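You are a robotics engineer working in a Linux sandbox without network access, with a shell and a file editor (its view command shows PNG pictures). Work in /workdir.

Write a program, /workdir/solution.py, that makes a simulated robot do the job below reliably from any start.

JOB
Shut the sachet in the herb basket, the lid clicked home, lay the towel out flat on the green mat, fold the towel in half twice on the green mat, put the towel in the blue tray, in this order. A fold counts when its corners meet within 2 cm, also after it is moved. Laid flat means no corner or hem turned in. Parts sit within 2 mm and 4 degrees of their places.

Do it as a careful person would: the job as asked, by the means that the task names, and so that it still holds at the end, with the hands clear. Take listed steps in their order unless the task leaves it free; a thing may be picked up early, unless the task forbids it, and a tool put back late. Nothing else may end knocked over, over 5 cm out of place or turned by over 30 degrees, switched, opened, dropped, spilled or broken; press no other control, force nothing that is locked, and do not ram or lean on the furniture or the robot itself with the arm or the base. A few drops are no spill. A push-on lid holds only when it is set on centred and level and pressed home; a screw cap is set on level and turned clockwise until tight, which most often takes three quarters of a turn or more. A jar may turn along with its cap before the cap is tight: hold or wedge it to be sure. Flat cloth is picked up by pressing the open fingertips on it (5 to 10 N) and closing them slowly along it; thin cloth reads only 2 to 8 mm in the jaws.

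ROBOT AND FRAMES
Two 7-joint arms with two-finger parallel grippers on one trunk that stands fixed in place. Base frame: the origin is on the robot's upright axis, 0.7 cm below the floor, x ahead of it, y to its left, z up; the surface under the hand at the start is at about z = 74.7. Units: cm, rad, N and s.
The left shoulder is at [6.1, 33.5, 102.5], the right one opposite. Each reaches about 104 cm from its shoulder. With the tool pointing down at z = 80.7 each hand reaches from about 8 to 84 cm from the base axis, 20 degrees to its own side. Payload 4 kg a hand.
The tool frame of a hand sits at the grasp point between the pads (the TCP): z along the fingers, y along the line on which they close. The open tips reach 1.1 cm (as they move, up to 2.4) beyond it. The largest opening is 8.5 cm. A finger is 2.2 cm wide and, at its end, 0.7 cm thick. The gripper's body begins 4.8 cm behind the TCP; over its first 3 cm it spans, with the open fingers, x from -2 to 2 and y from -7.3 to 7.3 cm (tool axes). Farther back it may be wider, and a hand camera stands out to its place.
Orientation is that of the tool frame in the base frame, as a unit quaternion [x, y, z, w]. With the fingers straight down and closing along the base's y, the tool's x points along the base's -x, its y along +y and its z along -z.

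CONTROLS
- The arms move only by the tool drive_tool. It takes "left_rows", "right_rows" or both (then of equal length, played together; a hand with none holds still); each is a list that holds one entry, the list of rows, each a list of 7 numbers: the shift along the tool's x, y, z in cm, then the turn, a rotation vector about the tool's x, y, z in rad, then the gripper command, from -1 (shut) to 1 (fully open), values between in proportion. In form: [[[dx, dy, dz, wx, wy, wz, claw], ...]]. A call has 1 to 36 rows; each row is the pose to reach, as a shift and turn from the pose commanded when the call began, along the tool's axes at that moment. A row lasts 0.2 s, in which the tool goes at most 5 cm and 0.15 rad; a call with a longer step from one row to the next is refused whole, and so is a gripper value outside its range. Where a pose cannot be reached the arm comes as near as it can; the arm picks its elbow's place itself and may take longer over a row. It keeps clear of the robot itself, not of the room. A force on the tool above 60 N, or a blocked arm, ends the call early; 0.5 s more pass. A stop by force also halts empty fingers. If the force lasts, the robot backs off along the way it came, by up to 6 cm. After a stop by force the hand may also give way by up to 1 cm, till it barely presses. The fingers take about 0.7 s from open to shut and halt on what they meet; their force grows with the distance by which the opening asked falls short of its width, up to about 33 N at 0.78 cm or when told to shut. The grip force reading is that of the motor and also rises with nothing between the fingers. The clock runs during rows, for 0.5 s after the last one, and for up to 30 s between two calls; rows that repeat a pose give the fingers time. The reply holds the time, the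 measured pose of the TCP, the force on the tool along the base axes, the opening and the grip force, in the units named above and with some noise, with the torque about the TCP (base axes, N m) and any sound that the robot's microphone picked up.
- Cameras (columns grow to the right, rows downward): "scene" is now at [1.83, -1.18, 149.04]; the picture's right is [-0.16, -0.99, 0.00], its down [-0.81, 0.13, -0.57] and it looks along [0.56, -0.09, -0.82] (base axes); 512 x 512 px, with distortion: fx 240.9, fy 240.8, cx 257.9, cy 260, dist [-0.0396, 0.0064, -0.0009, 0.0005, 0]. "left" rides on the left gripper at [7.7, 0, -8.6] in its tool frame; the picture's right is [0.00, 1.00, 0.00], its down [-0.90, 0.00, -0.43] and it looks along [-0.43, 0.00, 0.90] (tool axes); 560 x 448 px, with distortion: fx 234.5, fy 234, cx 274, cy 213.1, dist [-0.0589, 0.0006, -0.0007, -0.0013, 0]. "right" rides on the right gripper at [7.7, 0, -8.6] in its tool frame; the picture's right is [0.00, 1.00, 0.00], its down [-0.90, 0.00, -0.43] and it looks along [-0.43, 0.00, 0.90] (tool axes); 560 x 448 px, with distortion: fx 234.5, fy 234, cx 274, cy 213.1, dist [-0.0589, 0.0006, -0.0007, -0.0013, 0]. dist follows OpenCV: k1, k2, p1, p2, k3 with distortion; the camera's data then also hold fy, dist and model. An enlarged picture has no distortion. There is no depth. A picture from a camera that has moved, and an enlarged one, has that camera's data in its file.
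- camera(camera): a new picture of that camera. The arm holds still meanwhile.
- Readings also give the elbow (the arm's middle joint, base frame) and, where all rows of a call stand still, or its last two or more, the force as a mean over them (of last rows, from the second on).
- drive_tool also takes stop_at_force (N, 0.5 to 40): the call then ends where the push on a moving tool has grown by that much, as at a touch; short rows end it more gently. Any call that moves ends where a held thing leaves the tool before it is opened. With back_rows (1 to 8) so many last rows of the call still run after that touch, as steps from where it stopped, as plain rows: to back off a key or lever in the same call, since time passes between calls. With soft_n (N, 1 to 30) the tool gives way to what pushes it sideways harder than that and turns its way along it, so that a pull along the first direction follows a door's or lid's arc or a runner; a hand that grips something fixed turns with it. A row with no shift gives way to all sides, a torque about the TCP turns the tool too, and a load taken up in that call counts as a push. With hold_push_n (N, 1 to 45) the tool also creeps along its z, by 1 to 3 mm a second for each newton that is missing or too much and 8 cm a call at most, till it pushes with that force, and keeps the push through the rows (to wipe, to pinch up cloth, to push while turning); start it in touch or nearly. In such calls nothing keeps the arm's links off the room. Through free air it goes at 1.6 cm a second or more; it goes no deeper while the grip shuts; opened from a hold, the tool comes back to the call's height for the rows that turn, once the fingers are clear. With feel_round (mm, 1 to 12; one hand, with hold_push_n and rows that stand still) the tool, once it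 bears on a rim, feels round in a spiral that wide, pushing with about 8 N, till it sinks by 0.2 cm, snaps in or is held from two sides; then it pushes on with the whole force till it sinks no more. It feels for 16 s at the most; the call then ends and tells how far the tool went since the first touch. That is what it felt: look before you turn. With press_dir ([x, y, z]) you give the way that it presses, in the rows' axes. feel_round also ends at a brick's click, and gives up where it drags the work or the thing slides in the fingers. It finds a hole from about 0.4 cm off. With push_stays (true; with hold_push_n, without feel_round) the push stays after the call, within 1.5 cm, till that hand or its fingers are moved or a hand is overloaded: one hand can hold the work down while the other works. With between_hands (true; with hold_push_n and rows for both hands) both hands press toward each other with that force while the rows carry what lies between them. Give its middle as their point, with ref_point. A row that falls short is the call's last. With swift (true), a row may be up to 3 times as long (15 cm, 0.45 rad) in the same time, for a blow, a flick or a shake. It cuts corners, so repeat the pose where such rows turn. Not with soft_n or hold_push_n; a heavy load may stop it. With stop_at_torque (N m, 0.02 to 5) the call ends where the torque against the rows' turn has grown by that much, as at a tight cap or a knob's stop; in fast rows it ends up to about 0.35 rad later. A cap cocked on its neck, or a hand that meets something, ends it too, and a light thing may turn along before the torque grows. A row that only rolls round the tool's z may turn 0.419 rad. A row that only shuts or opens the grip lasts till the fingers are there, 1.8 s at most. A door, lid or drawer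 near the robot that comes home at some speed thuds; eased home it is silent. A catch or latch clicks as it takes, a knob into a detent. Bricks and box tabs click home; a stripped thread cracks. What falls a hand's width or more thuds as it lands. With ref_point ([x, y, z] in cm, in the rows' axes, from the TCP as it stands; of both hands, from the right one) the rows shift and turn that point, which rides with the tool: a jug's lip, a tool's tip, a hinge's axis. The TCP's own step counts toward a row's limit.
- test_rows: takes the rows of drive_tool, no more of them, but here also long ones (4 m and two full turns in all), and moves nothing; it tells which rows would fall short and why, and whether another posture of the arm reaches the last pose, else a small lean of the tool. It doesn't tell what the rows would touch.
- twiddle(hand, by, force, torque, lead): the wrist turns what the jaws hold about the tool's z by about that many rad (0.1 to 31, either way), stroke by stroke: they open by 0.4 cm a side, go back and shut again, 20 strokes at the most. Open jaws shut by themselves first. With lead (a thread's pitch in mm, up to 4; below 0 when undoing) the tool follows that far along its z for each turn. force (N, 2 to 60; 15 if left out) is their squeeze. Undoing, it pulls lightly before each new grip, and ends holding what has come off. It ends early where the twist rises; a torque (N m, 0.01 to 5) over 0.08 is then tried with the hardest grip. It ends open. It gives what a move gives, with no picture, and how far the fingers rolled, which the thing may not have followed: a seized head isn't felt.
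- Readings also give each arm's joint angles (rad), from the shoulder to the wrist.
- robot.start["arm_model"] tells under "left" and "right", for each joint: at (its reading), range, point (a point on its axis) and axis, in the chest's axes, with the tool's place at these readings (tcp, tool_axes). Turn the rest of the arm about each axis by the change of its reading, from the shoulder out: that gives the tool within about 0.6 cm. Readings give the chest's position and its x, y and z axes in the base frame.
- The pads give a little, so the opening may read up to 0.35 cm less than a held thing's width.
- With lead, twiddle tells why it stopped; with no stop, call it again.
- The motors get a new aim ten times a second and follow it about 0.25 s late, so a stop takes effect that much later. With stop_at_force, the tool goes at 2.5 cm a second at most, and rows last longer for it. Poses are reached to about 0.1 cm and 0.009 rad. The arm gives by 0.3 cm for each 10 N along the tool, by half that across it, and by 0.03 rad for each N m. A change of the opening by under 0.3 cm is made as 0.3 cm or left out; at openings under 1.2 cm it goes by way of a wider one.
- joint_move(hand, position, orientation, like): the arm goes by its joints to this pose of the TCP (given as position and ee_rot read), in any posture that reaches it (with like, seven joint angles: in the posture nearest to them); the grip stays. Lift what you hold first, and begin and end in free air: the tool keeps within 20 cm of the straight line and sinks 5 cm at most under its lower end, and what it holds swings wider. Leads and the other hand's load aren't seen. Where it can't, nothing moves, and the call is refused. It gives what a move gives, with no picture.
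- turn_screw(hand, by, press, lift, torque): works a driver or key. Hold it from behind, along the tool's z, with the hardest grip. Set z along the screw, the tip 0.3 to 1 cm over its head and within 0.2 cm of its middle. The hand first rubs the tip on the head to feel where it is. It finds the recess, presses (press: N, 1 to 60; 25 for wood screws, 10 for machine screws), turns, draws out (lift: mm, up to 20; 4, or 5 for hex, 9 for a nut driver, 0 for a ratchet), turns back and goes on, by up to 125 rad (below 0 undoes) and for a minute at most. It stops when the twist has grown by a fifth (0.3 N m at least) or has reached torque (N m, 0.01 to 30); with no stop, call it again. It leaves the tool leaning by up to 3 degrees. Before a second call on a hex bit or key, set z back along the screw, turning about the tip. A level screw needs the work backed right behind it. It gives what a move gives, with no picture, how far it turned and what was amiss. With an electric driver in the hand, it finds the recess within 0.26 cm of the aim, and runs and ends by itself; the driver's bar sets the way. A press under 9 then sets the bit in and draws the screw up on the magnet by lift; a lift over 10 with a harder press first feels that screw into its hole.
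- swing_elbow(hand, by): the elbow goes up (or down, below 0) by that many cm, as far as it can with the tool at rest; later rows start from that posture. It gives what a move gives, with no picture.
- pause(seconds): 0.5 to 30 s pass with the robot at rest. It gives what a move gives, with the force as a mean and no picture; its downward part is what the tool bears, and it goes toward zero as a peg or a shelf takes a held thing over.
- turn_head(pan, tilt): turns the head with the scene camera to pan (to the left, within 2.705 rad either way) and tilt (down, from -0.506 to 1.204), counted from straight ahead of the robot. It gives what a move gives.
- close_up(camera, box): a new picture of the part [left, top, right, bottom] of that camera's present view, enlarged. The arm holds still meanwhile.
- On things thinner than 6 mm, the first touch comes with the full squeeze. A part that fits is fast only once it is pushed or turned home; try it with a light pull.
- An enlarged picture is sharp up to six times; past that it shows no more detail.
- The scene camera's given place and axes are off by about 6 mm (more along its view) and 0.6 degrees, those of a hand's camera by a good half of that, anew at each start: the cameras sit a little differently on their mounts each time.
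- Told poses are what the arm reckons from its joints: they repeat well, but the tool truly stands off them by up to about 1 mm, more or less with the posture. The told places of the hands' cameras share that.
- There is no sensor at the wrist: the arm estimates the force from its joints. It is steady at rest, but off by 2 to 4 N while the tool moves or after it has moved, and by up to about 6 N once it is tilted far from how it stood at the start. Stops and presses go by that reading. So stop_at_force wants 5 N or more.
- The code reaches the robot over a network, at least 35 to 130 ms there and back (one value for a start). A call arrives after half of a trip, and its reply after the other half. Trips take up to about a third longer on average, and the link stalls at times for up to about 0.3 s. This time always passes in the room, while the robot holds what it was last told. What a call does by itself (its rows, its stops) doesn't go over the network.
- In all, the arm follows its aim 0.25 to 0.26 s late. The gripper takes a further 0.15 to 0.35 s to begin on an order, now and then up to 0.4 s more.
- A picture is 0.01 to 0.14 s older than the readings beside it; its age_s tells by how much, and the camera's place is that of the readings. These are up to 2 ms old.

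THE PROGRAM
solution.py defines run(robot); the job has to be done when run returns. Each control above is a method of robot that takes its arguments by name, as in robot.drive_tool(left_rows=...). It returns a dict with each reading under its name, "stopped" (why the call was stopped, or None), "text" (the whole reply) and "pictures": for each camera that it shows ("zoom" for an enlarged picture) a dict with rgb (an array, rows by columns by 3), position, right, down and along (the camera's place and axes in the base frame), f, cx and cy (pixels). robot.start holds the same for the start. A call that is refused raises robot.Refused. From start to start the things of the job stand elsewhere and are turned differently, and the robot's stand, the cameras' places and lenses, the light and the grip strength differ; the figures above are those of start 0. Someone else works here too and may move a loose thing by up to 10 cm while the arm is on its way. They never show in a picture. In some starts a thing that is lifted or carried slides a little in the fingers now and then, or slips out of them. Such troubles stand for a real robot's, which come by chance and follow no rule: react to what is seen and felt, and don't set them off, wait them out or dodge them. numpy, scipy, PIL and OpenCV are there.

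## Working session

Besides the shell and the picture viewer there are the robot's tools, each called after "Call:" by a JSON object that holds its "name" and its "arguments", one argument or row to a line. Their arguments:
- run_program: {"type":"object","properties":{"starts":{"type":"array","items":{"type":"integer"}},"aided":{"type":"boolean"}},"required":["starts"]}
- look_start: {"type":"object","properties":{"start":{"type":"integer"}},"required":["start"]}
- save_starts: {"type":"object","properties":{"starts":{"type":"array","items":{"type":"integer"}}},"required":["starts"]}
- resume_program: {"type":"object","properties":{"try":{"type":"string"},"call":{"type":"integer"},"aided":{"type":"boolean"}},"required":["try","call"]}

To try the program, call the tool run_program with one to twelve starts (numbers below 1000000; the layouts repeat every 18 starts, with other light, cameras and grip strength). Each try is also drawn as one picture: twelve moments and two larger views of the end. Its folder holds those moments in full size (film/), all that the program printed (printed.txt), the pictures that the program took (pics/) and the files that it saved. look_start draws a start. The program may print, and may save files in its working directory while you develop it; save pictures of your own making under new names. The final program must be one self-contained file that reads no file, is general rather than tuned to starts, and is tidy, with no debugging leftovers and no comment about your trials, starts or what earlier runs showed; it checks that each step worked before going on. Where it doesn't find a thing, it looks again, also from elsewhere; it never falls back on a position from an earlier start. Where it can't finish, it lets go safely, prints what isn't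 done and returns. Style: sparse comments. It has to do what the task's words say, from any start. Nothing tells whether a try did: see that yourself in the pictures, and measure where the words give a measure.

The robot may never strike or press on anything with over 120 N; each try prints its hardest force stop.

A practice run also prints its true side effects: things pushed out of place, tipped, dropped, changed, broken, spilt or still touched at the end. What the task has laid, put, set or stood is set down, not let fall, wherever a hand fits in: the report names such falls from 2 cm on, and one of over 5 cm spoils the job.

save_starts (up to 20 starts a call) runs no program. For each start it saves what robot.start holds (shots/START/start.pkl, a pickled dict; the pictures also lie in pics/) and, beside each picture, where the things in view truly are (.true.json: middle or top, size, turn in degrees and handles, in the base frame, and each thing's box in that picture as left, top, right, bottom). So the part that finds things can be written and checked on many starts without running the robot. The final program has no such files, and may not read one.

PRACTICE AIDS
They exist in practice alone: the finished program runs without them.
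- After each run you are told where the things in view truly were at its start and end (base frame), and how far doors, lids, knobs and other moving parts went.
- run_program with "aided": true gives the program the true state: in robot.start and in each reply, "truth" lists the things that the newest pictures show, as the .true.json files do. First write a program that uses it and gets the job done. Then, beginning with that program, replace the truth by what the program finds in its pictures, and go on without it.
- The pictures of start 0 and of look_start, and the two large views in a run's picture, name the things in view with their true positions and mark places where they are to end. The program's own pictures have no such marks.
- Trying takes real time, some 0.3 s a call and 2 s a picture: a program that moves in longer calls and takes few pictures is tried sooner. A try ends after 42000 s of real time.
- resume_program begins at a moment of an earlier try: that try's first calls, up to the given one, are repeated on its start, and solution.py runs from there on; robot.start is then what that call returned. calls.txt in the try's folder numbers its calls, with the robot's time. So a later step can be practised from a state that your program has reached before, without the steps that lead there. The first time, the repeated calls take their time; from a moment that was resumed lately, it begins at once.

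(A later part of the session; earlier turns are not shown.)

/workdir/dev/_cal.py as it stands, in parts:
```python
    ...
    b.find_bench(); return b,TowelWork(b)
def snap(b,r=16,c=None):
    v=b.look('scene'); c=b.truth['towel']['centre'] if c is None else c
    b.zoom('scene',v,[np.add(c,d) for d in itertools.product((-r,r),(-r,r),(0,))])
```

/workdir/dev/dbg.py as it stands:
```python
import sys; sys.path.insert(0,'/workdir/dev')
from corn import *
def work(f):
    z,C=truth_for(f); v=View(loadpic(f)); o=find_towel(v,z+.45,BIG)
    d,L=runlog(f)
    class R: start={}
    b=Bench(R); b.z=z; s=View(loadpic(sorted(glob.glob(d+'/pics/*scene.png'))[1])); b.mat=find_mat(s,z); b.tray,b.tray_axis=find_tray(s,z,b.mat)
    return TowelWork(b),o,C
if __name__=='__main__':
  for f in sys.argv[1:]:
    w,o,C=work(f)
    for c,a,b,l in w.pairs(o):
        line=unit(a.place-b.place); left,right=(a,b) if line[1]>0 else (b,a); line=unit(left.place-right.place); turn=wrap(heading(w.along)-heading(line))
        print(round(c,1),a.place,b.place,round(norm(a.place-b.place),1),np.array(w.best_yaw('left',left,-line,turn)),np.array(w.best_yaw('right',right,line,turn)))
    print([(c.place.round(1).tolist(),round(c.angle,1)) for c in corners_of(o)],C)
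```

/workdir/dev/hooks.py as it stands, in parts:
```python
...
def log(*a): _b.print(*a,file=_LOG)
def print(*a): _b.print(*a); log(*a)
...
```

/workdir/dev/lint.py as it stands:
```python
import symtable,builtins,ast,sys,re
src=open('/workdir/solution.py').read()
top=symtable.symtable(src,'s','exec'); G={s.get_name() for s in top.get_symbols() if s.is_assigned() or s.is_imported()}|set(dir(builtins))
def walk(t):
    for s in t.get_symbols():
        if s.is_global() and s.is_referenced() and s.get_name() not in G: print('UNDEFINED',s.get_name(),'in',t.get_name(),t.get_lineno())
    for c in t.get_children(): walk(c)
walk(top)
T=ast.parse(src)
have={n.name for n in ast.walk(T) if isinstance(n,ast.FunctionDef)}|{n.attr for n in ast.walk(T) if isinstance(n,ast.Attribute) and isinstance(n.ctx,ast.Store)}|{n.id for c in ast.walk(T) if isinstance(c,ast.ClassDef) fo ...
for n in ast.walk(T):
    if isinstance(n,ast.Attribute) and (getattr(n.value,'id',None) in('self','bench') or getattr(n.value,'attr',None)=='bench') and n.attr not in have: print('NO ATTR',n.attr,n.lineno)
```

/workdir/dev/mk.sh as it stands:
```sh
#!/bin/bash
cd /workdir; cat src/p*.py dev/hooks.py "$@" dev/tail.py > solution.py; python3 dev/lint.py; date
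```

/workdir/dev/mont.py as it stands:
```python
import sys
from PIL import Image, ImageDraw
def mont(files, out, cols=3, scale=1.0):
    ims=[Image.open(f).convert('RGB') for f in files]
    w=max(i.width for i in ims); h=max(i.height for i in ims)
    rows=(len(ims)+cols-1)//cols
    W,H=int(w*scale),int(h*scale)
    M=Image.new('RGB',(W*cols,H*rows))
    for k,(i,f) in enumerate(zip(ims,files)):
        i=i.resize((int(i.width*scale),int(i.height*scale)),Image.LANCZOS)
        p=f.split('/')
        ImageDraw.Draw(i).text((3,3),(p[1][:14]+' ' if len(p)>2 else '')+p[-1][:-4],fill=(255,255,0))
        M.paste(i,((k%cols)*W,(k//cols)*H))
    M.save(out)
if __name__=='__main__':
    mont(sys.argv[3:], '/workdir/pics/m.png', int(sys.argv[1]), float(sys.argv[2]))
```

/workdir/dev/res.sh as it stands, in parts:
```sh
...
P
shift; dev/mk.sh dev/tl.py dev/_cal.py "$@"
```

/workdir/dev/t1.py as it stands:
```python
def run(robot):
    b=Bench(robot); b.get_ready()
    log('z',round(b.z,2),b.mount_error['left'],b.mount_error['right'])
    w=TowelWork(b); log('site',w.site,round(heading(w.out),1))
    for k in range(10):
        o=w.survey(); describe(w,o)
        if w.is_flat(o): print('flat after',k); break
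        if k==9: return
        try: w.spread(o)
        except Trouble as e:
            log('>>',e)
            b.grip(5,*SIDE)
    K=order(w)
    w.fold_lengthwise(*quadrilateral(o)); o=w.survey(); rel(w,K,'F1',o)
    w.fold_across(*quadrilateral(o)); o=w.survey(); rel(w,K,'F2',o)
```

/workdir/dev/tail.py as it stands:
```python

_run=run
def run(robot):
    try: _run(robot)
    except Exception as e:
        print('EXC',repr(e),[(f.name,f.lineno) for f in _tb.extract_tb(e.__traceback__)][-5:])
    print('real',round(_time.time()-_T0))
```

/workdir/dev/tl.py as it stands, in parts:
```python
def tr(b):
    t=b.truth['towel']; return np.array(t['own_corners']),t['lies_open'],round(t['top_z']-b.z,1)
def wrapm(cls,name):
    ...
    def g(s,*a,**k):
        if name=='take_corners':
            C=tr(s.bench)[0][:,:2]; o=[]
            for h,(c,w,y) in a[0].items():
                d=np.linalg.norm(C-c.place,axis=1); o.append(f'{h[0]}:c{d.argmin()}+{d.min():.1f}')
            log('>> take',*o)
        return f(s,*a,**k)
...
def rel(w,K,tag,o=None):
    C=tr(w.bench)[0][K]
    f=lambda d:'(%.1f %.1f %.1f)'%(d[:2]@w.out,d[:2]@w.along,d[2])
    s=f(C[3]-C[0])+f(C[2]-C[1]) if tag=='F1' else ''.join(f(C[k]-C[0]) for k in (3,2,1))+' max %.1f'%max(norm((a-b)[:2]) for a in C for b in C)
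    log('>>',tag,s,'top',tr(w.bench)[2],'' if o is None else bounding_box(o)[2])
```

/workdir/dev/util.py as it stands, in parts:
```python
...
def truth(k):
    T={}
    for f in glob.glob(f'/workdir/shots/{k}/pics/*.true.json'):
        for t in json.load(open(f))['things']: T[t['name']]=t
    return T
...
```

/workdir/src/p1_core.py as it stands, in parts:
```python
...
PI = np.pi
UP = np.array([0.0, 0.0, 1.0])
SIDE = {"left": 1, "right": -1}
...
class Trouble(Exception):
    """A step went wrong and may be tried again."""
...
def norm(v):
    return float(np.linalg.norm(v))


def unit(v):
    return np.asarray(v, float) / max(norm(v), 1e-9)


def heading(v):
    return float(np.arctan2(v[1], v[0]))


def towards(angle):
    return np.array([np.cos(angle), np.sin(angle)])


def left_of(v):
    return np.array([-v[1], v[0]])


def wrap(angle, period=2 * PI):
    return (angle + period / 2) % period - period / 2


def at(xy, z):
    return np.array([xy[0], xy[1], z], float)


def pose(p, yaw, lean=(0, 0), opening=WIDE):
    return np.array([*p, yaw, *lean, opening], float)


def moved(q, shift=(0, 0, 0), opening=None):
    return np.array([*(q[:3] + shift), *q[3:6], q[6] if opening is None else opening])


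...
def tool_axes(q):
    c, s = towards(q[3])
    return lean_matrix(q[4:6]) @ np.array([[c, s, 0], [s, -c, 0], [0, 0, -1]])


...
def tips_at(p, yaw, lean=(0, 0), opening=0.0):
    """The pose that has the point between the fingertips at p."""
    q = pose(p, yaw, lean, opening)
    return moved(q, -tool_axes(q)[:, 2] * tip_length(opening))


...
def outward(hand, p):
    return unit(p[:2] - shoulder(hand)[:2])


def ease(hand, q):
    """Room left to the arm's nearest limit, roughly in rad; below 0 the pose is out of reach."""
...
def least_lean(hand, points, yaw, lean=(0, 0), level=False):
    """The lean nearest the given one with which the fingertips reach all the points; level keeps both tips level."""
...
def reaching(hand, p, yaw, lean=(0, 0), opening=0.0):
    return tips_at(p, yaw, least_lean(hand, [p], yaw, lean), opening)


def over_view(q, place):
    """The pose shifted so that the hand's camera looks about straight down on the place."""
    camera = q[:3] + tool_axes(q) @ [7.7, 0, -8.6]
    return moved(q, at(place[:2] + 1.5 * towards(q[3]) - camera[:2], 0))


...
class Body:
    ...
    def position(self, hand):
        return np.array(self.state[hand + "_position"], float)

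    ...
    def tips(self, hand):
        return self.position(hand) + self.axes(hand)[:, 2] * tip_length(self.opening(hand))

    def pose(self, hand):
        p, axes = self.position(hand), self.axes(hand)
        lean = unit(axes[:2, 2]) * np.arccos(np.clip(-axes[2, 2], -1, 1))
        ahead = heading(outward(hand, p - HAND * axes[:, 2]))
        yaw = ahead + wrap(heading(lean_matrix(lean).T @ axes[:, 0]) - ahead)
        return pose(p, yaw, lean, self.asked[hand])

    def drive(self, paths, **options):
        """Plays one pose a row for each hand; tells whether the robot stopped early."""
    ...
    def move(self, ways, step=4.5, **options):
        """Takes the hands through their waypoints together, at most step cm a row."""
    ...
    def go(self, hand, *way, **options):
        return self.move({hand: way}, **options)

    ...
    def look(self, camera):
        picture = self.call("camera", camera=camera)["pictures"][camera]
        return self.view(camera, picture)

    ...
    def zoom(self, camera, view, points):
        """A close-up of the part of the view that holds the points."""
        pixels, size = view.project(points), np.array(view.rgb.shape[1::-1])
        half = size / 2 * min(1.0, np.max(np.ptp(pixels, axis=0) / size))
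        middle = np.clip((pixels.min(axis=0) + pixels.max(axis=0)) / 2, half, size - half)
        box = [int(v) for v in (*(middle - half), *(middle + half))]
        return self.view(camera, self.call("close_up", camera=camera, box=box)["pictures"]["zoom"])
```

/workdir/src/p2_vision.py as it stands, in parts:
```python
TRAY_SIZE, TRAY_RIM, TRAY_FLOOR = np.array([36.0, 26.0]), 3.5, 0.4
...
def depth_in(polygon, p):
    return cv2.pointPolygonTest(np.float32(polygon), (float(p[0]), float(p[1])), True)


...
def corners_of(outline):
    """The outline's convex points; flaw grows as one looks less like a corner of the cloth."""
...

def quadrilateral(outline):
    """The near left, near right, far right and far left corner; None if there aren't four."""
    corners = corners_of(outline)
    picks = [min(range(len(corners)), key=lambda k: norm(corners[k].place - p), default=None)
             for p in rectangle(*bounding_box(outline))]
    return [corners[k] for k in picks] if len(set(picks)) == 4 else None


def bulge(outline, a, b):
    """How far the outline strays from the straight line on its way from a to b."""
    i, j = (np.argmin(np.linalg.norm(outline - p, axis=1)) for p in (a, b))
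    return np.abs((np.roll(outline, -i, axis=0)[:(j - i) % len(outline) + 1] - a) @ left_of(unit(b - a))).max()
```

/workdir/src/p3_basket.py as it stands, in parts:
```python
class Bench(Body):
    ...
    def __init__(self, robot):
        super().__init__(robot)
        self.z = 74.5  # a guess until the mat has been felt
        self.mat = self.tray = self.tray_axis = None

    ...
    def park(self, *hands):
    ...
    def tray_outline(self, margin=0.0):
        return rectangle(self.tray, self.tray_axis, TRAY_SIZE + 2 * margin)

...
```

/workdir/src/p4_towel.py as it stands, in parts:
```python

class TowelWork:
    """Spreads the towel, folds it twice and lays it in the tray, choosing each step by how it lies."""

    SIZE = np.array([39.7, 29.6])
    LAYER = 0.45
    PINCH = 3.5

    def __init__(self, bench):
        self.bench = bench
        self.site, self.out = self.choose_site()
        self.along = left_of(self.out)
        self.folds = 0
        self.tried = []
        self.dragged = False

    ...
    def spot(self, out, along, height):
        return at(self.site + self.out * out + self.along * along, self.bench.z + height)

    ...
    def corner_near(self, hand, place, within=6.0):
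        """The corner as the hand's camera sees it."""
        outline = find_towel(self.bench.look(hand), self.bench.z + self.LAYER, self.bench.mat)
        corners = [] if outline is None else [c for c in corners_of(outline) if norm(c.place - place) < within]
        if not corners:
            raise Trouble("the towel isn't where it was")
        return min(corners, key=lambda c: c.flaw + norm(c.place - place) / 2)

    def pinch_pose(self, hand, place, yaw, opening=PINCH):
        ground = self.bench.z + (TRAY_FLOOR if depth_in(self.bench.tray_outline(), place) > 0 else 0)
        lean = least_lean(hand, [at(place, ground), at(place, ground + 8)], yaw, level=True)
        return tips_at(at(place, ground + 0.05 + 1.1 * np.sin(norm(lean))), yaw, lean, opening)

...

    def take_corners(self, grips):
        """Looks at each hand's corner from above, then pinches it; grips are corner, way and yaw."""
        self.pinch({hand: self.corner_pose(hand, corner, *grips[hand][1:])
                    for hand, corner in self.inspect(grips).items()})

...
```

View /workdir/pics/m.png

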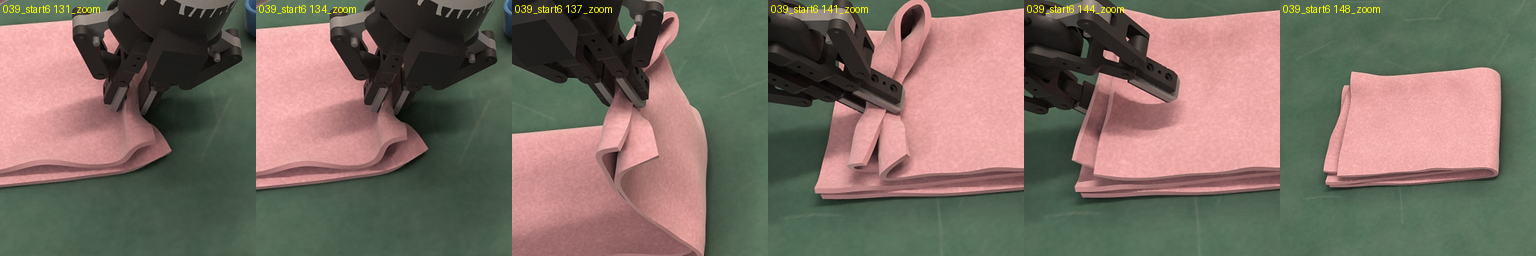

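```bash
cd /workdir && grep -h -A20 "^flat after" runs/036_start5/log.txt | cut -c1-170 | grep -E "corner|o=0\.|camera right"; python3 dev/mont.py 4 0.6 $(ls runs/036_start5/pics/*right.png | tail -2) $(ls runs/036_start4/pics/*left.png | tail -5 | head -2)
```

```text
corner left 3 err [ 0.32 -0.05] prior [-0.94  0.33] h 0.3 flaw 0.3 tips [71.54 13.92 83.58]
#82 camera right ([[72.4, -18.7, 75.2], [43.8, -19.0, 74.8], [43.2, 20.7, 75.0], [72.6, 20.0, 74.8]], 0.99, 75.5)
corner right 0 err [ 0.04 -0.07] prior [-0.85  0.16] h 0.7 flaw 0.6 tips [ 71.72 -12.55  83.49]
#85 t=172.2 | L [71.71, 17.99, 77.33] F[-0.13, 0.97, 6.77] o=0.41 g=31.5 | R [71.2, -16.88, 77.25] F[-0.96, 0.62, 5.04] o=0.41 g=30.7
#86 t=175.1 | L [46.65, 19.7, 84.63] F[1.6, -2.8, 0.7] o=0.41 g=30.6 | R [48.34, -15.87, 84.68] F[0.1, 2.2, 0.2] o=0.36 g=30.4
corner left 2 err [0.  0.1] prior [-2.18  0.3 ] h 0.5 flaw 0.5 tips [47.2  19.7  82.28]
#88 camera right ([[49.0, -17.3, 82.3], [44.6, -18.9, 74.8], [44.5, 20.8, 75.0], [47.3, 21.6, 82.3]], 0.45, 83.5)
corner right 1 err [-0.16  0.09] prior [-2.04  0.11] h 0.3 flaw 0.4 tips [ 48.9  -15.88  82.33]
#89 t=176.7 | L [44.88, 20.12, 78.56] F[1.6, -1.3, 0.3] o=0.41 g=31.0 | R [46.45, -15.68, 78.61] F[0.8, 3.4, 0.5] o=0.31 g=30.8
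```

View /workdir/pics/m.png

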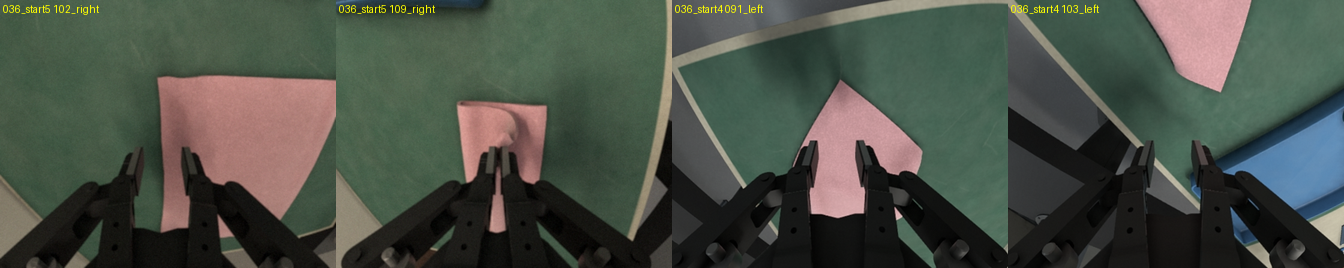

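```bash
cd /workdir && python3 - <<'E'
p=open('src/p4_towel.py').read()
head=p[:p.index('    def pinch_pose')]
head=head.replace('''    PINCH = 3.5
''','''    BITES = {1: (3.0, 0.45), 2: (4.2, 0.8), 4: (7.0, 1.25)}  # by layers: how far in and how high a finger pins them
''').replace('''

class TowelWork:''','''

Grip = collections.namedtuple("Grip", "corner edge yaw inset layers", defaults=(1.9, 1))


class TowelWork:''')
body='''    def pin_of(self, grip):
        """Where the inner finger pins the cloth, and the way in from the edge."""
        inward = left_of(grip.edge) * np.copysign(1, grip.corner.inward @ left_of(grip.edge))
        inset = max(grip.inset, 2.4 / np.tan(np.clip(grip.corner.angle, 0.7, 1.5)))
        return grip.corner.place + inset * grip.edge + self.BITES[grip.layers][0] * inward, inward

    def sweep(self, hand, grip):
        """Poses in which one fingertip rests on the cloth while the other sweeps its edge in along the ground."""
        (pin, inward), (depth, height) = self.pin_of(grip), self.BITES[grip.layers]
        pin = at(pin, self.bench.z + height + TRAY_FLOOR * (depth_in(self.bench.tray_outline(), pin) > 0))
        sideways = least_lean(hand, [pin, pin + UP * 6], grip.yaw, inward * 0.2, level=True) - inward * 0.2
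        poses = []
        for opening in np.arange(depth + 1.2, height + 0.75, -0.4):
            lean = sideways + inward * np.arcsin(height / (opening + 0.7))
            q = tips_at(pin + UP * 1.1 * np.sin(norm(sideways)), grip.yaw, lean, opening)
            closing = tool_axes(q)[:, 1]
            poses.append(moved(q, -closing * np.copysign(opening / 2, closing[:2] @ inward)))
        return poses

    def best_grip(self, hand, corner, edge, turn=0.0):
        """The grip at a corner that leaves room for a later turn, and its ease."""
        def room(grip):
            poses = self.sweep(hand, grip)
            after = 2.2 - abs(grip.yaw + turn - heading(outward(hand, self.spot(0, 18 * SIDE[hand], 0))))
            reach = min(ease(hand, moved(poses[0], UP * 4)), ease(hand, poses[-1]), 0.55 - norm(poses[0][4:6]))
            return min(reach, after, 0.05) - 0.01 * (towards(grip.yaw) @ edge)

        grip = max((Grip(corner, edge, heading(edge) + k * PI) for k in (-1, 0, 1)), key=room)
        return grip, room(grip)

    def inspect(self, grips):
        """The grips with their corners as seen from straight above."""
        for _ in range(3):
            ways = {}
            for hand, (corner, _, yaw, *_) in grips.items():
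                q = reaching(hand, at(corner.place - 6 * towards(yaw), self.bench.z + 9), yaw, opening=5)
                ways[hand] = [over_view(q, corner.place)]
            self.bench.move(ways)
            seen = {hand: grip._replace(corner=self.corner_near(hand, grip.corner.place)) for hand, grip in grips.items()}
            if all(norm(seen[hand].corner.place - grips[hand].corner.place) < 2.5 for hand in grips):
                return seen
            grips = seen
        raise Trouble("the towel's corner isn't clear")

    def take(self, grips):
        bench = self.bench
        grips = self.inspect(grips)
        sweeps = {hand: self.sweep(hand, grip) for hand, grip in grips.items()}
        bench.move({hand: [moved(poses[0], UP * h) for h in (6, 2.5)] for hand, poses in sweeps.items()})
        for hand, poses in sweeps.items():
            bench.go(hand, moved(poses[0], -UP * 0.4), step=0.4, stop_at_force=6)
            level = bench.position(hand)[2] - poses[0][2] - 0.1
            sweeps[hand] = [moved(q, UP * level) for q in poses]
        bench.drive(sweeps)
        bench.grip(0, *grips)
        self.check_hold(*grips)
        return grips

    def check_hold(self, *hands):
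        if min(self.bench.opening(hand) for hand in hands) < 0.2:
            raise Trouble("the towel isn't in the fingers")

    def carry(self, ways, yaws, lean=(0, 0), step=3.0):
        self.bench.move({hand: [reaching(hand, p, yaws[hand], lean) for p in way] for hand, way in ways.items()}, step)
        self.check_hold(*ways)

    def release(self, hands, away):
        bench = self.bench
        bench.grip(5, *hands)
        bench.move({hand: [moved(bench.pose(hand), at(away, 2.5))] for hand in hands}, step=1.5)

    def staleness(self, corner):
        return 1.5 * sum(norm(corner.place - place) < 3 for place in self.tried)

    def drag_out(self, outline):
        """Hangs the towel from one corner and draws it out over the mat, which leaves another corner at its tail."""
        middle = outline.mean(axis=0)
        options = []
        for corner, hand in itertools.product(corners_of(outline), SIDE):
            prominence = (middle - corner.place) @ self.along if self.dragged else norm(middle - corner.place)
            cost = corner.flaw - prominence / 8 + self.staleness(corner) + 2 * (hand == "right")
            turns = wrap(heading(-self.along) - heading(corner.inward)) + 2 * PI * np.arange(-1, 2)
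            for edge, turn in itertools.product(edges_of(corner), turns):
                grip, room = self.best_grip(hand, corner, edge, turn)
                options.append((cost + abs(turn) / 20 - 20 * min(room, 0) - room, hand, grip, turn))
        _, hand, grip, turn = min(options, key=lambda option: option[0])
        self.tried.append(grip.corner.place)
        self.take({hand: grip})
        self.dragged = False
        self.carry({hand: [at((grip.corner.place + middle) / 2, self.bench.z + 25)]}, {hand: grip.yaw})
        first, last = (-19, min(28, 18 + depth_in(self.bench.mat, self.spot(3, 20, 0)))) if hand == "left" else (-12, 6)
        way = [self.spot(3, first + (last - first) * u, h) for u, h in ((0, 52), (0.2, 43), (0.55, 22), (1, 1.2))]
        self.carry({hand: way}, {hand: grip.yaw + turn})
        self.release([hand], self.along * 2)
        self.dragged, self.tried = True, []

    def pairs(self, outline):
        """Pairs of corners that span a long edge or a diagonal, with their cost and the cloth's length between them."""
        corners = [c for c in corners_of(outline) if c.angle < 2.2 and c.flaw < 2.0]
        for a, b in itertools.permutations(corners, 2):
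            gap, way = norm(b.place - a.place), unit(b.place - a.place)
            if (outline.mean(axis=0) - a.place) @ left_of(way) < 0:
                continue
            cost = a.flaw + b.flaw + self.staleness(a) + self.staleness(b)
            depths = np.array([depth_in(outline, p) for p in np.linspace(a.place, b.place, 40)])
            askew = sorted(np.arccos(np.clip([edges_of(a)[0] @ way, -edges_of(b)[1] @ way], -1, 1)))
            if -3.5 < gap - self.SIZE[0] < 3 and depths.min() > -3.5 and askew[0] < 0.25 and askew[1] < 0.7:
                yield cost + np.mean(abs(depths)) / 3 + abs(gap - self.SIZE[0]) / 3, a, b, self.SIZE[0]
            elif -7.5 < gap - norm(self.SIZE) < 4:
                yield cost + 4 + abs(gap - norm(self.SIZE)) / 8, a, b, norm(self.SIZE)

    def pair_grips(self, left, right, length):
        """Both hands' grips and the turn that brings them side by side; None if out of reach."""
        line = unit(left.place - right.place)
        turn = wrap(heading(self.along) - heading(line))
        grips = {}
        for hand, corner in (("left", left), ("right", right)):
            edges = [-SIDE[hand] * line] if length == self.SIZE[0] else edges_of(corner)
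            grips[hand], room = max((self.best_grip(hand, corner, edge, turn) for edge in edges), key=lambda g: g[1])
            if room < 0 or line[1] < -0.1:
                return None
        return grips, turn

    def lay_out(self, grips, turn, length, middle):
        """Hangs the towel between both hands and lays it down on the site, trailing to the side on which it lay."""
        self.tried += [grip.corner.place for grip in grips.values()]
        left, right = (grip.corner.place for grip in self.take(grips).values())
        self.dragged = False
        held = {hand: self.bench.tips(hand) for hand in SIDE}
        half = (norm(held["left"] - held["right"]) + np.clip(length - norm(left - right), -1, 3)) / 2
        self.carry({hand: [p + UP * 22] for hand, p in held.items()}, {hand: grips[hand].yaw for hand in SIDE})
        side = np.copysign(1, (middle - left) @ left_of(right - left))
        profile = ((18, 31), (11, 24.5), (-4, 10.5), (-14, 0.9))
        self.carry({hand: [self.spot(side * out, half * SIDE[hand], h) for out, h in profile] for hand in SIDE},
                   {hand: grips[hand].yaw + turn for hand in SIDE})
        self.release(SIDE, -side * self.out)
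        self.tried = []

    def spread(self, outline):
        self.folds = 0
        for cost, a, b, length in sorted(self.pairs(outline), key=lambda pair: pair[0]):
            plan = self.pair_grips(a, b, length) or self.pair_grips(b, a, length)
            if cost < 8 and plan:
                return self.lay_out(*plan, length, outline.mean(axis=0))
        return self.drag_out(outline)

    def is_flat(self, outline):
        quad = quadrilateral(outline)
        if quad is None:
            return False
        sides = [(a.place, b.place) for a, b in zip(quad, quad[1:] + quad[:1])]
        return (all(abs(norm(b - a) - size) < 1.2 and bulge(outline, a, b) < 1.5
                    for (a, b), size in zip(sides, np.tile(self.SIZE, 2)))
                and all(c.flaw < 1.2 and depth_in(self.bench.mat, c.place) > 1 for c in quad))

    def fold(self, targets, way, length, top, height, tilt, aim):
        """Carries the held end over in an arc till it lies on the other end, whose corners it looks at on the way."""
        bench = self.bench
        starts = {hand: bench.pose(hand) for hand in targets}
        held = {hand: bench.tips(hand)[:2] for hand in targets}
        for part in (range(1, 6), range(6, 9)):
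            ways = {hand: [] for hand in targets}
            for (hand, target), k in itertools.product(targets.items(), part):
                flap = length - (target - held[hand]) @ way
                end = target - flap * way + aim[hand]
                u = (1 - np.cos(PI * k / 8)) / 4 + k / 16
                rise = 0.5 + (height - 0.5) * u + top * abs(np.sin(PI * k / 8)) ** 0.8
                lean = starts[hand][4:6] * max(0, 1 - k / 4) - way * tilt * max(0, k - 2) / 6
                ways[hand].append(reaching(hand, at(held[hand] + (end - held[hand]) * u, bench.z + rise),
                                           starts[hand][3], lean))
            bench.move(ways, step=3)
            self.check_hold(*targets)
            if part[-1] < 8:
                targets = {hand: self.corner_near(hand, target, 4).place for hand, target in targets.items()}

    def fold_lengthwise(self, near_left, near_right, far_right, far_left):
        along = unit(near_left.place - near_right.place + far_left.place - far_right.place)
        way = left_of(along)
        self.take({"left": self.best_grip("left", far_left, -along)[0],
                   "right": self.best_grip("right", far_right, along)[0]})
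        aim = {hand: along * (0.9 - 2.0 * side) + way * (0.5 * side - 1.1) for hand, side in SIDE.items()}
        self.fold({"left": near_left.place, "right": near_right.place}, way, self.SIZE[1], 9, 1.8, 0.35, aim)
        self.release(SIDE, way)

    def fold_across(self, near_left, near_right, far_right, far_left):
        bench, hand = self.bench, "left"
        way = unit(near_left.place - near_right.place)
        out = -left_of(way)
        self.take({hand: Grip(near_right, out, heading(out), 5.5, 2)})
        if bench.opening(hand) < 0.65:
            raise Trouble("the fingers didn't get both layers")
        self.fold({hand: near_left.place}, way, self.SIZE[0], 13, 2.8, 0.5, {hand: 5.2 * out - 0.0 * way})
        self.release([hand], 6 * way)

    def tray_plans(self, corner, edge):
        """Ways to take the folded towel by its spine and draw it into the tray, each with its cost."""
        bench, hand = self.bench, "right"
        basket = bench.basket[:2] - bench.tray
        for quarter, flip, whole in itertools.product(range(4), (-1, 0, 1), (-1, 0, 1)):
            way = towards(heading(bench.tray_axis) + quarter * PI / 2)
            aside = -left_of(way) * np.sign(basket @ left_of(way))
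            cost, tail, shift = (2, -11.7, 4) if quarter % 2 else (0, -14, 1.5) if basket @ way > 0 else (1, -7.5, 1.5)
            grip = Grip(corner, edge, heading(edge) + flip * PI, 6.0, 4)
            poses = self.sweep(hand, grip)
            turn = wrap(heading(-way) - heading(self.pin_of(grip)[1])) + 2 * PI * whole
            tail = bench.tray + tail * way + shift * aside - towards(heading(edge) + turn)
            room = min(ease(hand, moved(poses[0], UP * 6)), ease(hand, poses[-1]),
                       ease(hand, reaching(hand, at(tail - 6 * way, bench.z + 24), grip.yaw + turn)),
                       ease(hand, tips_at(at(tail + 15 * way, bench.z + 3), grip.yaw + turn, -0.3 * way)))
            yield cost - 50 * min(room, 0) - min(room, 0.3), grip, turn, tail, way

    def put_away(self, near_left, near_right, far_right, far_left):
        bench, hand = self.bench, "right"
        edge = unit(far_right.place - near_right.place + far_left.place - near_left.place)
        _, grip, turn, tail, way = min(self.tray_plans(near_right, edge), key=lambda plan: plan[0])
        pin, inward = self.pin_of(self.take({hand: grip})[hand])
        if bench.opening(hand) < 1.0:
            raise Trouble("the fingers didn't get all the layers")
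        self.carry({hand: [at(pin + 4 * inward, bench.z + 10), at(pin + 5 * inward, bench.z + 19)]},
                   {hand: grip.yaw}, 0.4 * inward)
        profile = ((-7, 24), (-7, 16.5), (0, 15), (4.5, 12), (8.5, 7.5), (12.3, 2.3))
        self.carry({hand: [at(tail + s * way, bench.z + h) for s, h in profile]}, {hand: grip.yaw + turn}, -0.45 * way, 2.5)
        q = bench.pose(hand)
        bench.drive({hand: [moved(q, at(way * 2.5 * u, 0), 7 * u) for u in (0.33, 0.67, 1, 1, 1)]})
        bench.go(hand, reaching(hand, bench.tips(hand) + at(2 * way, 8), q[3], q[4:6], 7))
'''
open('src/p4_towel.py','w').write(head+body)
p=open('src/p2_vision.py').read()
p=p.replace('''def quadrilateral(''','''def edges_of(corner):
    """The ways in which the outline leaves the corner, onward and back."""
    return [towards(heading(corner.inward) + side * min(corner.angle, 1.75) / 2) for side in (-1, 1)]


def quadrilateral(''')
open('src/p2_vision.py','w').write(p)
p=open('src/p3_basket.py').read()
p=p.replace("self.mat = self.tray = self.tray_axis = None","self.mat = self.tray = self.tray_axis = self.basket = None")
open('src/p3_basket.py','w').write(p)
p=open('dev/tl.py').read()
p=p.replace("take_corners","take").replace("(c,w,y) in","(c,*_) in")
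p=p.replace("    f=lambda d:","    if tag=='T':\n        log('>> T max %.1f'%max(norm((a-b)[:2]) for a in C for b in C),np.round([norm((C[k]-C[0])[:2]) for k in (3,2,1)],1),'top',tr(w.bench)[2]); return\n    f=lambda d:")
p+='''def snap(b,r=16,c=None):
    v=b.look('scene'); c=b.truth['towel']['centre'] if c is None else c
    b.zoom('scene',v,[np.add(c,d) for d in itertools.product((-r,r),(-r,r),(0,))])
'''
open('dev/tl.py','w').write(p)
p=open('dev/t1.py').read()
p+='''    b.basket=np.array(b.truth['herb basket']['centre'])
    w.put_away(*quadrilateral(o)); b.park(); snap(b,20,at(b.tray,b.z)); rel(w,K,'T')
'''
open('dev/t1.py','w').write(p)
E
dev/mk.sh dev/tl.py dev/t1.py; cat > dev/dry.py <<'E'
import sys; sys.path.insert(0,'/workdir/dev')
from dbg import *
import time
class Stop(Exception): pass
def take(s,grips):
    for h,gr in grips.items(): print(' ',h,gr.corner.place,gr.edge,round(gr.yaw,2),s.sweep(h,gr)[0][4:6],end='')
    raise Stop
TowelWork.take=take
for f in sys.argv[1:]:
    w,o,C=work(f); t=time.time()
    try: w.spread(o)
    except Stop: print('',round(time.time()-t,1))
E
python3 dev/dry.py runs/036_start0/pics/{039,074}_zoom.png runs/036_start4/pics/{041,059,076}_zoom.png
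```

```text
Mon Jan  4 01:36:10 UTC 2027
  left [60.84 38.44] [-0.87 -0.5 ] 0.52 [ 0.05 -0.08]  right [60.65 -5.17] [-1.    0.09] -0.09 [0.01 0.09] 0.0
  left [62.44 37.01] [-0.93 -0.37] 0.38 [ 0.03 -0.09] 0.4
  left [62.57 39.3 ] [-0.77 -0.64] 0.7 [ 0.06 -0.07]  right [54.79 -4.3 ] [-0.71  0.71] -0.79 [0.07 0.07] 0.1
  left [67.79 39.91] [-0.87 -0.49] 0.51 [ 0.05 -0.08]  right [57.46 -3.1 ] [-0.72  0.7 ] -0.77 [0.06 0.07] 0.1
  left [66.39 40.03] [-0.87 -0.49] 0.51 [ 0.04 -0.08]  right [49.86 -5.16] [-0.2   0.98] -1.37 [0.09 0.02] 0.0
```

```bash
cd /workdir && sed -i 's/profile = ((18, 31), (11, 24.5), (-4, 10.5), (-14, 0.9))/profile = ((20, 31), (13, 24), (-2, 10), (-12, 0.9))/' src/p4_towel.py && dev/mk.sh dev/tl.py dev/t1.py
```

```text
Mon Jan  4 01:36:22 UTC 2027
```

Call:
{"name": "run_program", "arguments": {
  "starts": [0,1,3,4,5,10,11,13,15,16],
  "aided": true
}}

```text
start 0: the program ran to its end; ended at 312 s after 152 calls; force stops 0; side effects: none; picture: runs/040_start0/film.png
truly, at the start (base frame, cm): herb sachet middle [60.9, -36.9, 76.7], turned -93.0 degrees; basket lid middle [61.1, -29.1, 76.5], turned -93.0 degrees; towel middle [52.4, 12.3, 77.1], its own corners [[62.6, 17.8, 77.7], [58.8, 6.2, 75.0], [58.5, 8.2, 75.6], [40.7, 23.3, 75.0]], 26% lying open; green mat top [67.2, -9.9, 74.7], turned -93.0 degrees; return tray top [48.0, -36.0, 75.1], turned -93.0 degrees; blue tray middle [48.0, -36.0, 76.5], turned -93.0 degrees; herb basket middle [60.8, -44.3, 77.3], turned -93.0 degrees
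truly, at the end (base frame, cm): herb sachet middle [60.9, -36.9, 76.7], turned -93.0 degrees; basket lid middle [61.1, -29.1, 76.5], turned -93.0 degrees; towel middle [43.1, -33.3, 76.4], its own corners [[33.0, -39.6, 76.7], [34.4, -40.8, 77.3], [33.7, -40.6, 75.7], [33.9, -40.0, 76.2]], 26% lying open; green mat top [67.2, -9.9, 74.7], turned -93.0 degrees; return tray top [48.0, -36.0, 75.1], turned -93.0 degrees; blue tray middle [48.0, -36.0, 76.5], turned -93.0 degrees; herb basket middle [60.8, -44.3, 77.3], turned -93.0 degrees
flat after 6
real 1354

start 1: the program ran to its end; ended at 308 s after 134 calls; force stops 0; side effects: none; picture: runs/040_start1/film.png
truly, at the start (base frame, cm): herb sachet middle [33.9, -28.2, 76.1], turned 101.0 degrees; basket lid middle [35.7, -35.8, 75.9], turned 101.0 degrees; towel middle [43.0, 25.1, 76.2], its own corners [[53.8, 22.5, 74.6], [47.9, 16.4, 74.4], [45.1, 18.1, 76.0], [43.7, 36.5, 74.4]], 27% lying open; green mat top [61.9, -2.5, 74.1], turned -92.0 degrees; return tray top [46.7, -25.9, 74.5], turned 101.0 degrees; blue tray middle [46.7, -25.9, 75.9], turned 101.0 degrees; herb basket middle [32.3, -21.0, 76.7], turned 101.0 degrees
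truly, at the end (base frame, cm): herb sachet middle [33.9, -28.2, 76.1], turned 101.0 degrees; basket lid middle [35.7, -35.8, 75.9], turned 101.0 degrees; towel middle [50.6, 20.2, 74.5], its own corners [[38.1, 41.5, 74.8], [67.1, 38.1, 74.4], [63.6, -0.7, 74.7], [34.3, 2.0, 74.4]], 100% lying open; green mat top [61.9, -2.5, 74.1], turned -92.0 degrees; return tray top [46.7, -25.9, 74.5], turned 101.0 degrees; knurled nut middle [54.8, -75.8, 83.2], turned -92.0 degrees; herb basket middle [32.3, -21.0, 76.7], turned 101.0 degrees; blue tray middle [46.7, -25.9, 75.9], turned 101.0 degrees; pump head middle [54.6, -80.0, 80.9], turned -92.0 degrees
real 1122

start 3: the program ran to its end; ended at 290 s after 136 calls; force stops 0; side effects: none; picture: runs/040_start3/film.png
truly, at the start (base frame, cm): herb sachet middle [73.7, -30.9, 75.3], turned -76.0 degrees; basket lid middle [71.6, -23.4, 75.0], turned -76.0 degrees; towel middle [51.8, 21.3, 75.4], its own corners [[63.2, 22.2, 73.6], [58.4, 14.3, 73.6], [55.8, 15.3, 75.2], [49.5, 33.4, 73.5]], 27% lying open; green mat top [71.9, -3.2, 73.3], turned -76.0 degrees; return tray top [61.0, -33.8, 73.7], turned -76.0 degrees; blue tray middle [61.0, -33.8, 75.0], turned -76.0 degrees; herb basket middle [75.7, -38.0, 75.9], turned -76.0 degrees
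truly, at the end (base frame, cm): herb sachet middle [73.7, -30.9, 75.3], turned -76.0 degrees; basket lid middle [71.6, -23.4, 75.0], turned -76.0 degrees; towel middle [55.4, -33.1, 75.0], its own corners [[50.4, -42.7, 74.0], [49.6, -40.7, 74.5], [46.5, -42.2, 74.0], [48.4, -42.9, 75.5]], 28% lying open; green mat top [71.9, -3.2, 73.3], turned -76.0 degrees; return tray top [61.0, -33.8, 73.7], turned -76.0 degrees; blue tray middle [61.0, -33.8, 75.0], turned -76.0 degrees
flat after 5
real 1230

start 4: the program ran to its end; ended at 285 s after 135 calls; force stops 0; side effects: none; picture: runs/040_start4/film.png
truly, at the start (base frame, cm): herb sachet middle [60.4, -33.5, 76.7], turned -103.0 degrees; basket lid middle [62.0, -25.9, 76.4], turned -103.0 degrees; towel middle [59.0, 21.9, 77.0], its own corners [[70.1, 23.7, 77.0], [65.2, 14.4, 75.0], [65.2, 15.7, 75.5], [53.0, 33.9, 75.0]], 25% lying open; green mat top [71.5, -8.1, 74.7], turned -103.0 degrees; return tray top [47.8, -30.3, 75.1], turned -103.0 degrees; blue tray middle [47.8, -30.3, 76.4], turned -103.0 degrees; herb basket middle [58.9, -40.8, 77.3], turned -103.0 degrees
truly, at the end (base frame, cm): herb sachet middle [60.4, -33.5, 76.7], turned -103.0 degrees; basket lid middle [62.0, -25.9, 76.4], turned -103.0 degrees; towel middle [42.3, -26.1, 76.4], its own corners [[33.6, -31.3, 75.9], [30.5, -29.9, 75.4], [33.0, -33.3, 76.8], [31.3, -31.1, 76.2]], 27% lying open; green mat top [71.5, -8.1, 74.7], turned -103.0 degrees; return tray top [47.8, -30.3, 75.1], turned -103.0 degrees; blue tray middle [47.8, -30.3, 76.4], turned -103.0 degrees; herb basket middle [58.9, -40.8, 77.3], turned -103.0 degrees; knurled nut middle [50.7, -78.8, 83.8], turned -103.0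 degrees; pump head middle [49.7, -82.9, 81.5], turned -103.0 degrees
flat after 6
real 1137

start 5: the program ran to its end; ended at 324 s after 152 calls; force stops 0; side effects: none; picture: runs/040_start5/film.png
truly, at the start (base frame, cm): herb sachet middle [65.0, -36.1, 76.5], turned -7.0 degrees; basket lid middle [57.3, -35.3, 76.2], turned -7.0 degrees; towel middle [41.6, 4.1, 76.8], its own corners [[51.3, 8.1, 75.5], [48.9, -1.1, 74.8], [48.0, 0.7, 77.5], [35.2, 16.4, 75.1]], 24% lying open; green mat top [70.6, -17.7, 74.5], turned -76.0 degrees; return tray top [63.2, -48.9, 74.9], turned -7.0 degrees; blue tray middle [63.2, -48.9, 76.2], turned -7.0 degrees; herb basket middle [72.4, -36.8, 77.1], turned -7.0 degrees
truly, at the end (base frame, cm): herb sachet middle [65.0, -36.1, 76.5], turned -7.0 degrees; basket lid middle [57.3, -35.3, 76.2], turned -7.0 degrees; towel middle [61.0, -6.9, 75.3], its own corners [[47.7, -26.4, 75.3], [68.0, -19.1, 75.5], [68.0, 17.9, 75.8], [56.6, -7.1, 74.8]], 44% lying open; green mat top [70.6, -17.7, 74.5], turned -76.0 degrees; return tray top [63.2, -48.9, 74.9], turned -7.0 degrees; blue tray middle [63.2, -48.9, 76.2], turned -7.0 degrees
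real 1370

start 10: the program ran to its end; ended at 413 s after 201 calls; force stops 0; side effects: none; picture: runs/040_start10/film.png
truly, at the start (base frame, cm): herb sachet middle [68.1, -17.1, 76.5], turned -79.0 degrees; basket lid middle [66.4, -9.5, 76.3], turned -79.0 degrees; towel middle [49.7, 31.7, 76.7], its own corners [[61.1, 35.8, 74.8], [57.0, 25.4, 74.8], [54.9, 27.5, 76.5], [44.2, 45.5, 74.8]], 26% lying open; green mat top [67.7, 10.6, 74.5], turned -79.0 degrees; return tray top [55.3, -19.4, 74.9], turned -79.0 degrees; blue tray middle [55.3, -19.4, 76.3], turned -79.0 degrees; herb basket middle [69.8, -24.3, 77.1], turned -79.0 degrees
truly, at the end (base frame, cm): herb sachet middle [68.1, -17.1, 76.5], turned -79.0 degrees; basket lid middle [66.4, -9.5, 76.3], turned -79.0 degrees; towel middle [50.5, -17.9, 76.2], its own corners [[43.5, -28.2, 76.7], [41.5, -27.0, 75.6], [44.5, -26.1, 75.8], [45.1, -26.7, 75.2]], 27% lying open; green mat top [67.7, 10.6, 74.5], turned -79.0 degrees; return tray top [55.3, -19.4, 74.9], turned -79.0 degrees
flat after 9
real 1771

start 11: the program ran to its end; ended at 218 s after 106 calls; force stops 0; side effects: none; picture: runs/040_start11/film.png
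truly, at the start (base frame, cm): herb sachet middle [51.7, -45.1, 76.5], turned -167.0 degrees; basket lid middle [59.3, -43.2, 76.2], turned -167.0 degrees; towel middle [46.3, 14.5, 76.8], its own corners [[56.4, 17.2, 76.7], [52.5, 8.0, 74.8], [53.3, 10.6, 75.7], [37.1, 27.1, 74.8]], 24% lying open; green mat top [61.7, -6.3, 74.5], turned -86.0 degrees; return tray top [49.1, -32.3, 74.9], turned -167.0 degrees; blue tray middle [49.1, -32.3, 76.2], turned -167.0 degrees; herb basket middle [44.5, -46.9, 77.1], turned -167.0 degrees
truly, at the end (base frame, cm): herb sachet middle [51.7, -45.1, 76.5], turned -167.0 degrees; basket lid middle [59.3, -43.2, 76.2], turned -167.0 degrees; towel middle [50.0, -24.3, 76.5], its own corners [[42.7, -16.4, 77.5], [42.0, -17.9, 78.0], [40.5, -16.5, 77.3], [41.1, -17.4, 76.1]], 25% lying open; green mat top [61.7, -6.3, 74.5], turned -86.0 degrees; return tray top [49.1, -32.3, 74.9], turned -167.0 degrees; herb basket middle [44.5, -46.9, 77.1], turned -167.0 degrees; blue tray middle [49.1, -32.3, 76.2], turned -167.0 degrees
flat after 3
real 854

start 13: the program ran to its end; ended at 392 s after 183 calls; force stops 0; side effects: none; picture: runs/040_start13/film.png
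truly, at the start (base frame, cm): herb sachet middle [68.4, -33.6, 76.5], turned -80.0 degrees; basket lid middle [66.8, -26.0, 76.3], turned -80.0 degrees; towel middle [50.2, 15.4, 76.6], its own corners [[62.0, 16.5, 74.8], [57.1, 8.3, 74.8], [53.9, 9.2, 76.1], [47.0, 27.8, 74.8]], 28% lying open; green mat top [68.5, -5.8, 74.5], turned -80.0 degrees; return tray top [55.6, -35.6, 74.9], turned -80.0 degrees; blue tray middle [55.6, -35.6, 76.3], turned -80.0 degrees
truly, at the end (base frame, cm): herb sachet middle [68.4, -33.6, 76.5], turned -80.0 degrees; basket lid middle [66.8, -26.0, 76.3], turned -80.0 degrees; towel middle [51.4, -34.5, 76.3], its own corners [[46.0, -42.2, 75.2], [45.3, -42.2, 75.6], [41.6, -43.8, 75.2], [43.1, -43.6, 76.6]], 27% lying open; green mat top [68.5, -5.8, 74.5], turned -80.0 degrees; return tray top [55.6, -35.6, 74.9], turned -80.0 degrees; blue tray middle [55.6, -35.6, 76.3], turned -80.0 degrees
flat after 8
real 1556

start 15: the program ran to its end; ended at 209 s after 93 calls; force stops 0; side effects: none; picture: runs/040_start15/film.png
truly, at the start (base frame, cm): herb sachet middle [35.4, -50.6, 75.0], turned 122.0 degrees; basket lid middle [39.7, -57.1, 74.8], turned 122.0 degrees; towel middle [50.2, 9.6, 75.1], its own corners [[61.2, 8.2, 73.3], [55.7, 1.6, 73.3], [52.6, 2.2, 74.6], [49.3, 23.2, 73.3]], 27% lying open; green mat top [62.4, -17.6, 73.0], turned -92.0 degrees; return tray top [46.6, -44.0, 73.4], turned 122.0 degrees; blue tray middle [46.6, -44.0, 74.8], turned 122.0 degrees; herb basket middle [31.3, -44.4, 75.6], turned 122.0 degrees
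truly, at the end (base frame, cm): herb sachet middle [35.4, -50.6, 75.0], turned 122.0 degrees; basket lid middle [39.7, -57.1, 74.8], turned 122.0 degrees; towel middle [48.3, 13.3, 74.3], its own corners [[40.8, 23.5, 73.5], [42.5, 24.1, 74.6], [41.2, 22.0, 75.1], [40.2, 20.8, 75.3]], 27% lying open; green mat top [62.4, -17.6, 73.0], turned -92.0 degrees; return tray top [46.6, -44.0, 73.4], turned 122.0 degrees; herb basket middle [31.3, -44.4, 75.6], turned 122.0 degrees; blue tray middle [46.6, -44.0, 74.8], turned 122.0 degrees
flat after 3
#93 t=208.8 | R [35.24, -4.79, 86.59] F[1.0, 1.6, 1.3] o=5.24 g=0.0 right hand out of reach, approached as far as the arm can: row 12 (row 12: joint 1 at its end (1 is at the shoulder); short by 2.7 cm and 0.017 rad)
EXC Trouble('a move ended early: out of reach') [('put_away', 988), ('g', 1032), ('take', 819), ('inspect', 810), ('move', 259)]
real 743

start 16: the program ran to its end; ended at 311 s after 149 calls; force stops 0; side effects: none; picture: runs/040_start16/film.png
truly, at the start (base frame, cm): herb sachet middle [72.4, -42.7, 75.9], turned -99.0 degrees; basket lid middle [73.4, -34.9, 75.7], turned -99.0 degrees; towel middle [41.6, 22.2, 76.2], its own corners [[52.9, 23.0, 74.8], [48.4, 14.9, 74.2], [45.6, 15.9, 75.9], [39.1, 34.5, 74.5]], 26% lying open; green mat top [68.4, -7.0, 73.9], turned -81.0 degrees; return tray top [59.6, -40.4, 74.3], turned -99.0 degrees; blue tray middle [59.6, -40.4, 75.7], turned -99.0 degrees
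truly, at the end (base frame, cm): herb sachet middle [72.4, -42.7, 75.9], turned -99.0 degrees; basket lid middle [73.4, -34.9, 75.7], turned -99.0 degrees; towel middle [49.1, 12.9, 74.8], its own corners [[40.9, -10.2, 74.2], [59.0, 7.0, 74.6], [44.8, 28.9, 74.2], [62.8, 10.9, 74.4]], 45% lying open; green mat top [68.4, -7.0, 73.9], turned -81.0 degrees; return tray top [59.6, -40.4, 74.3], turned -99.0 degrees; blue tray middle [59.6, -40.4, 75.7], turned -99.0 degrees
real 1363
```

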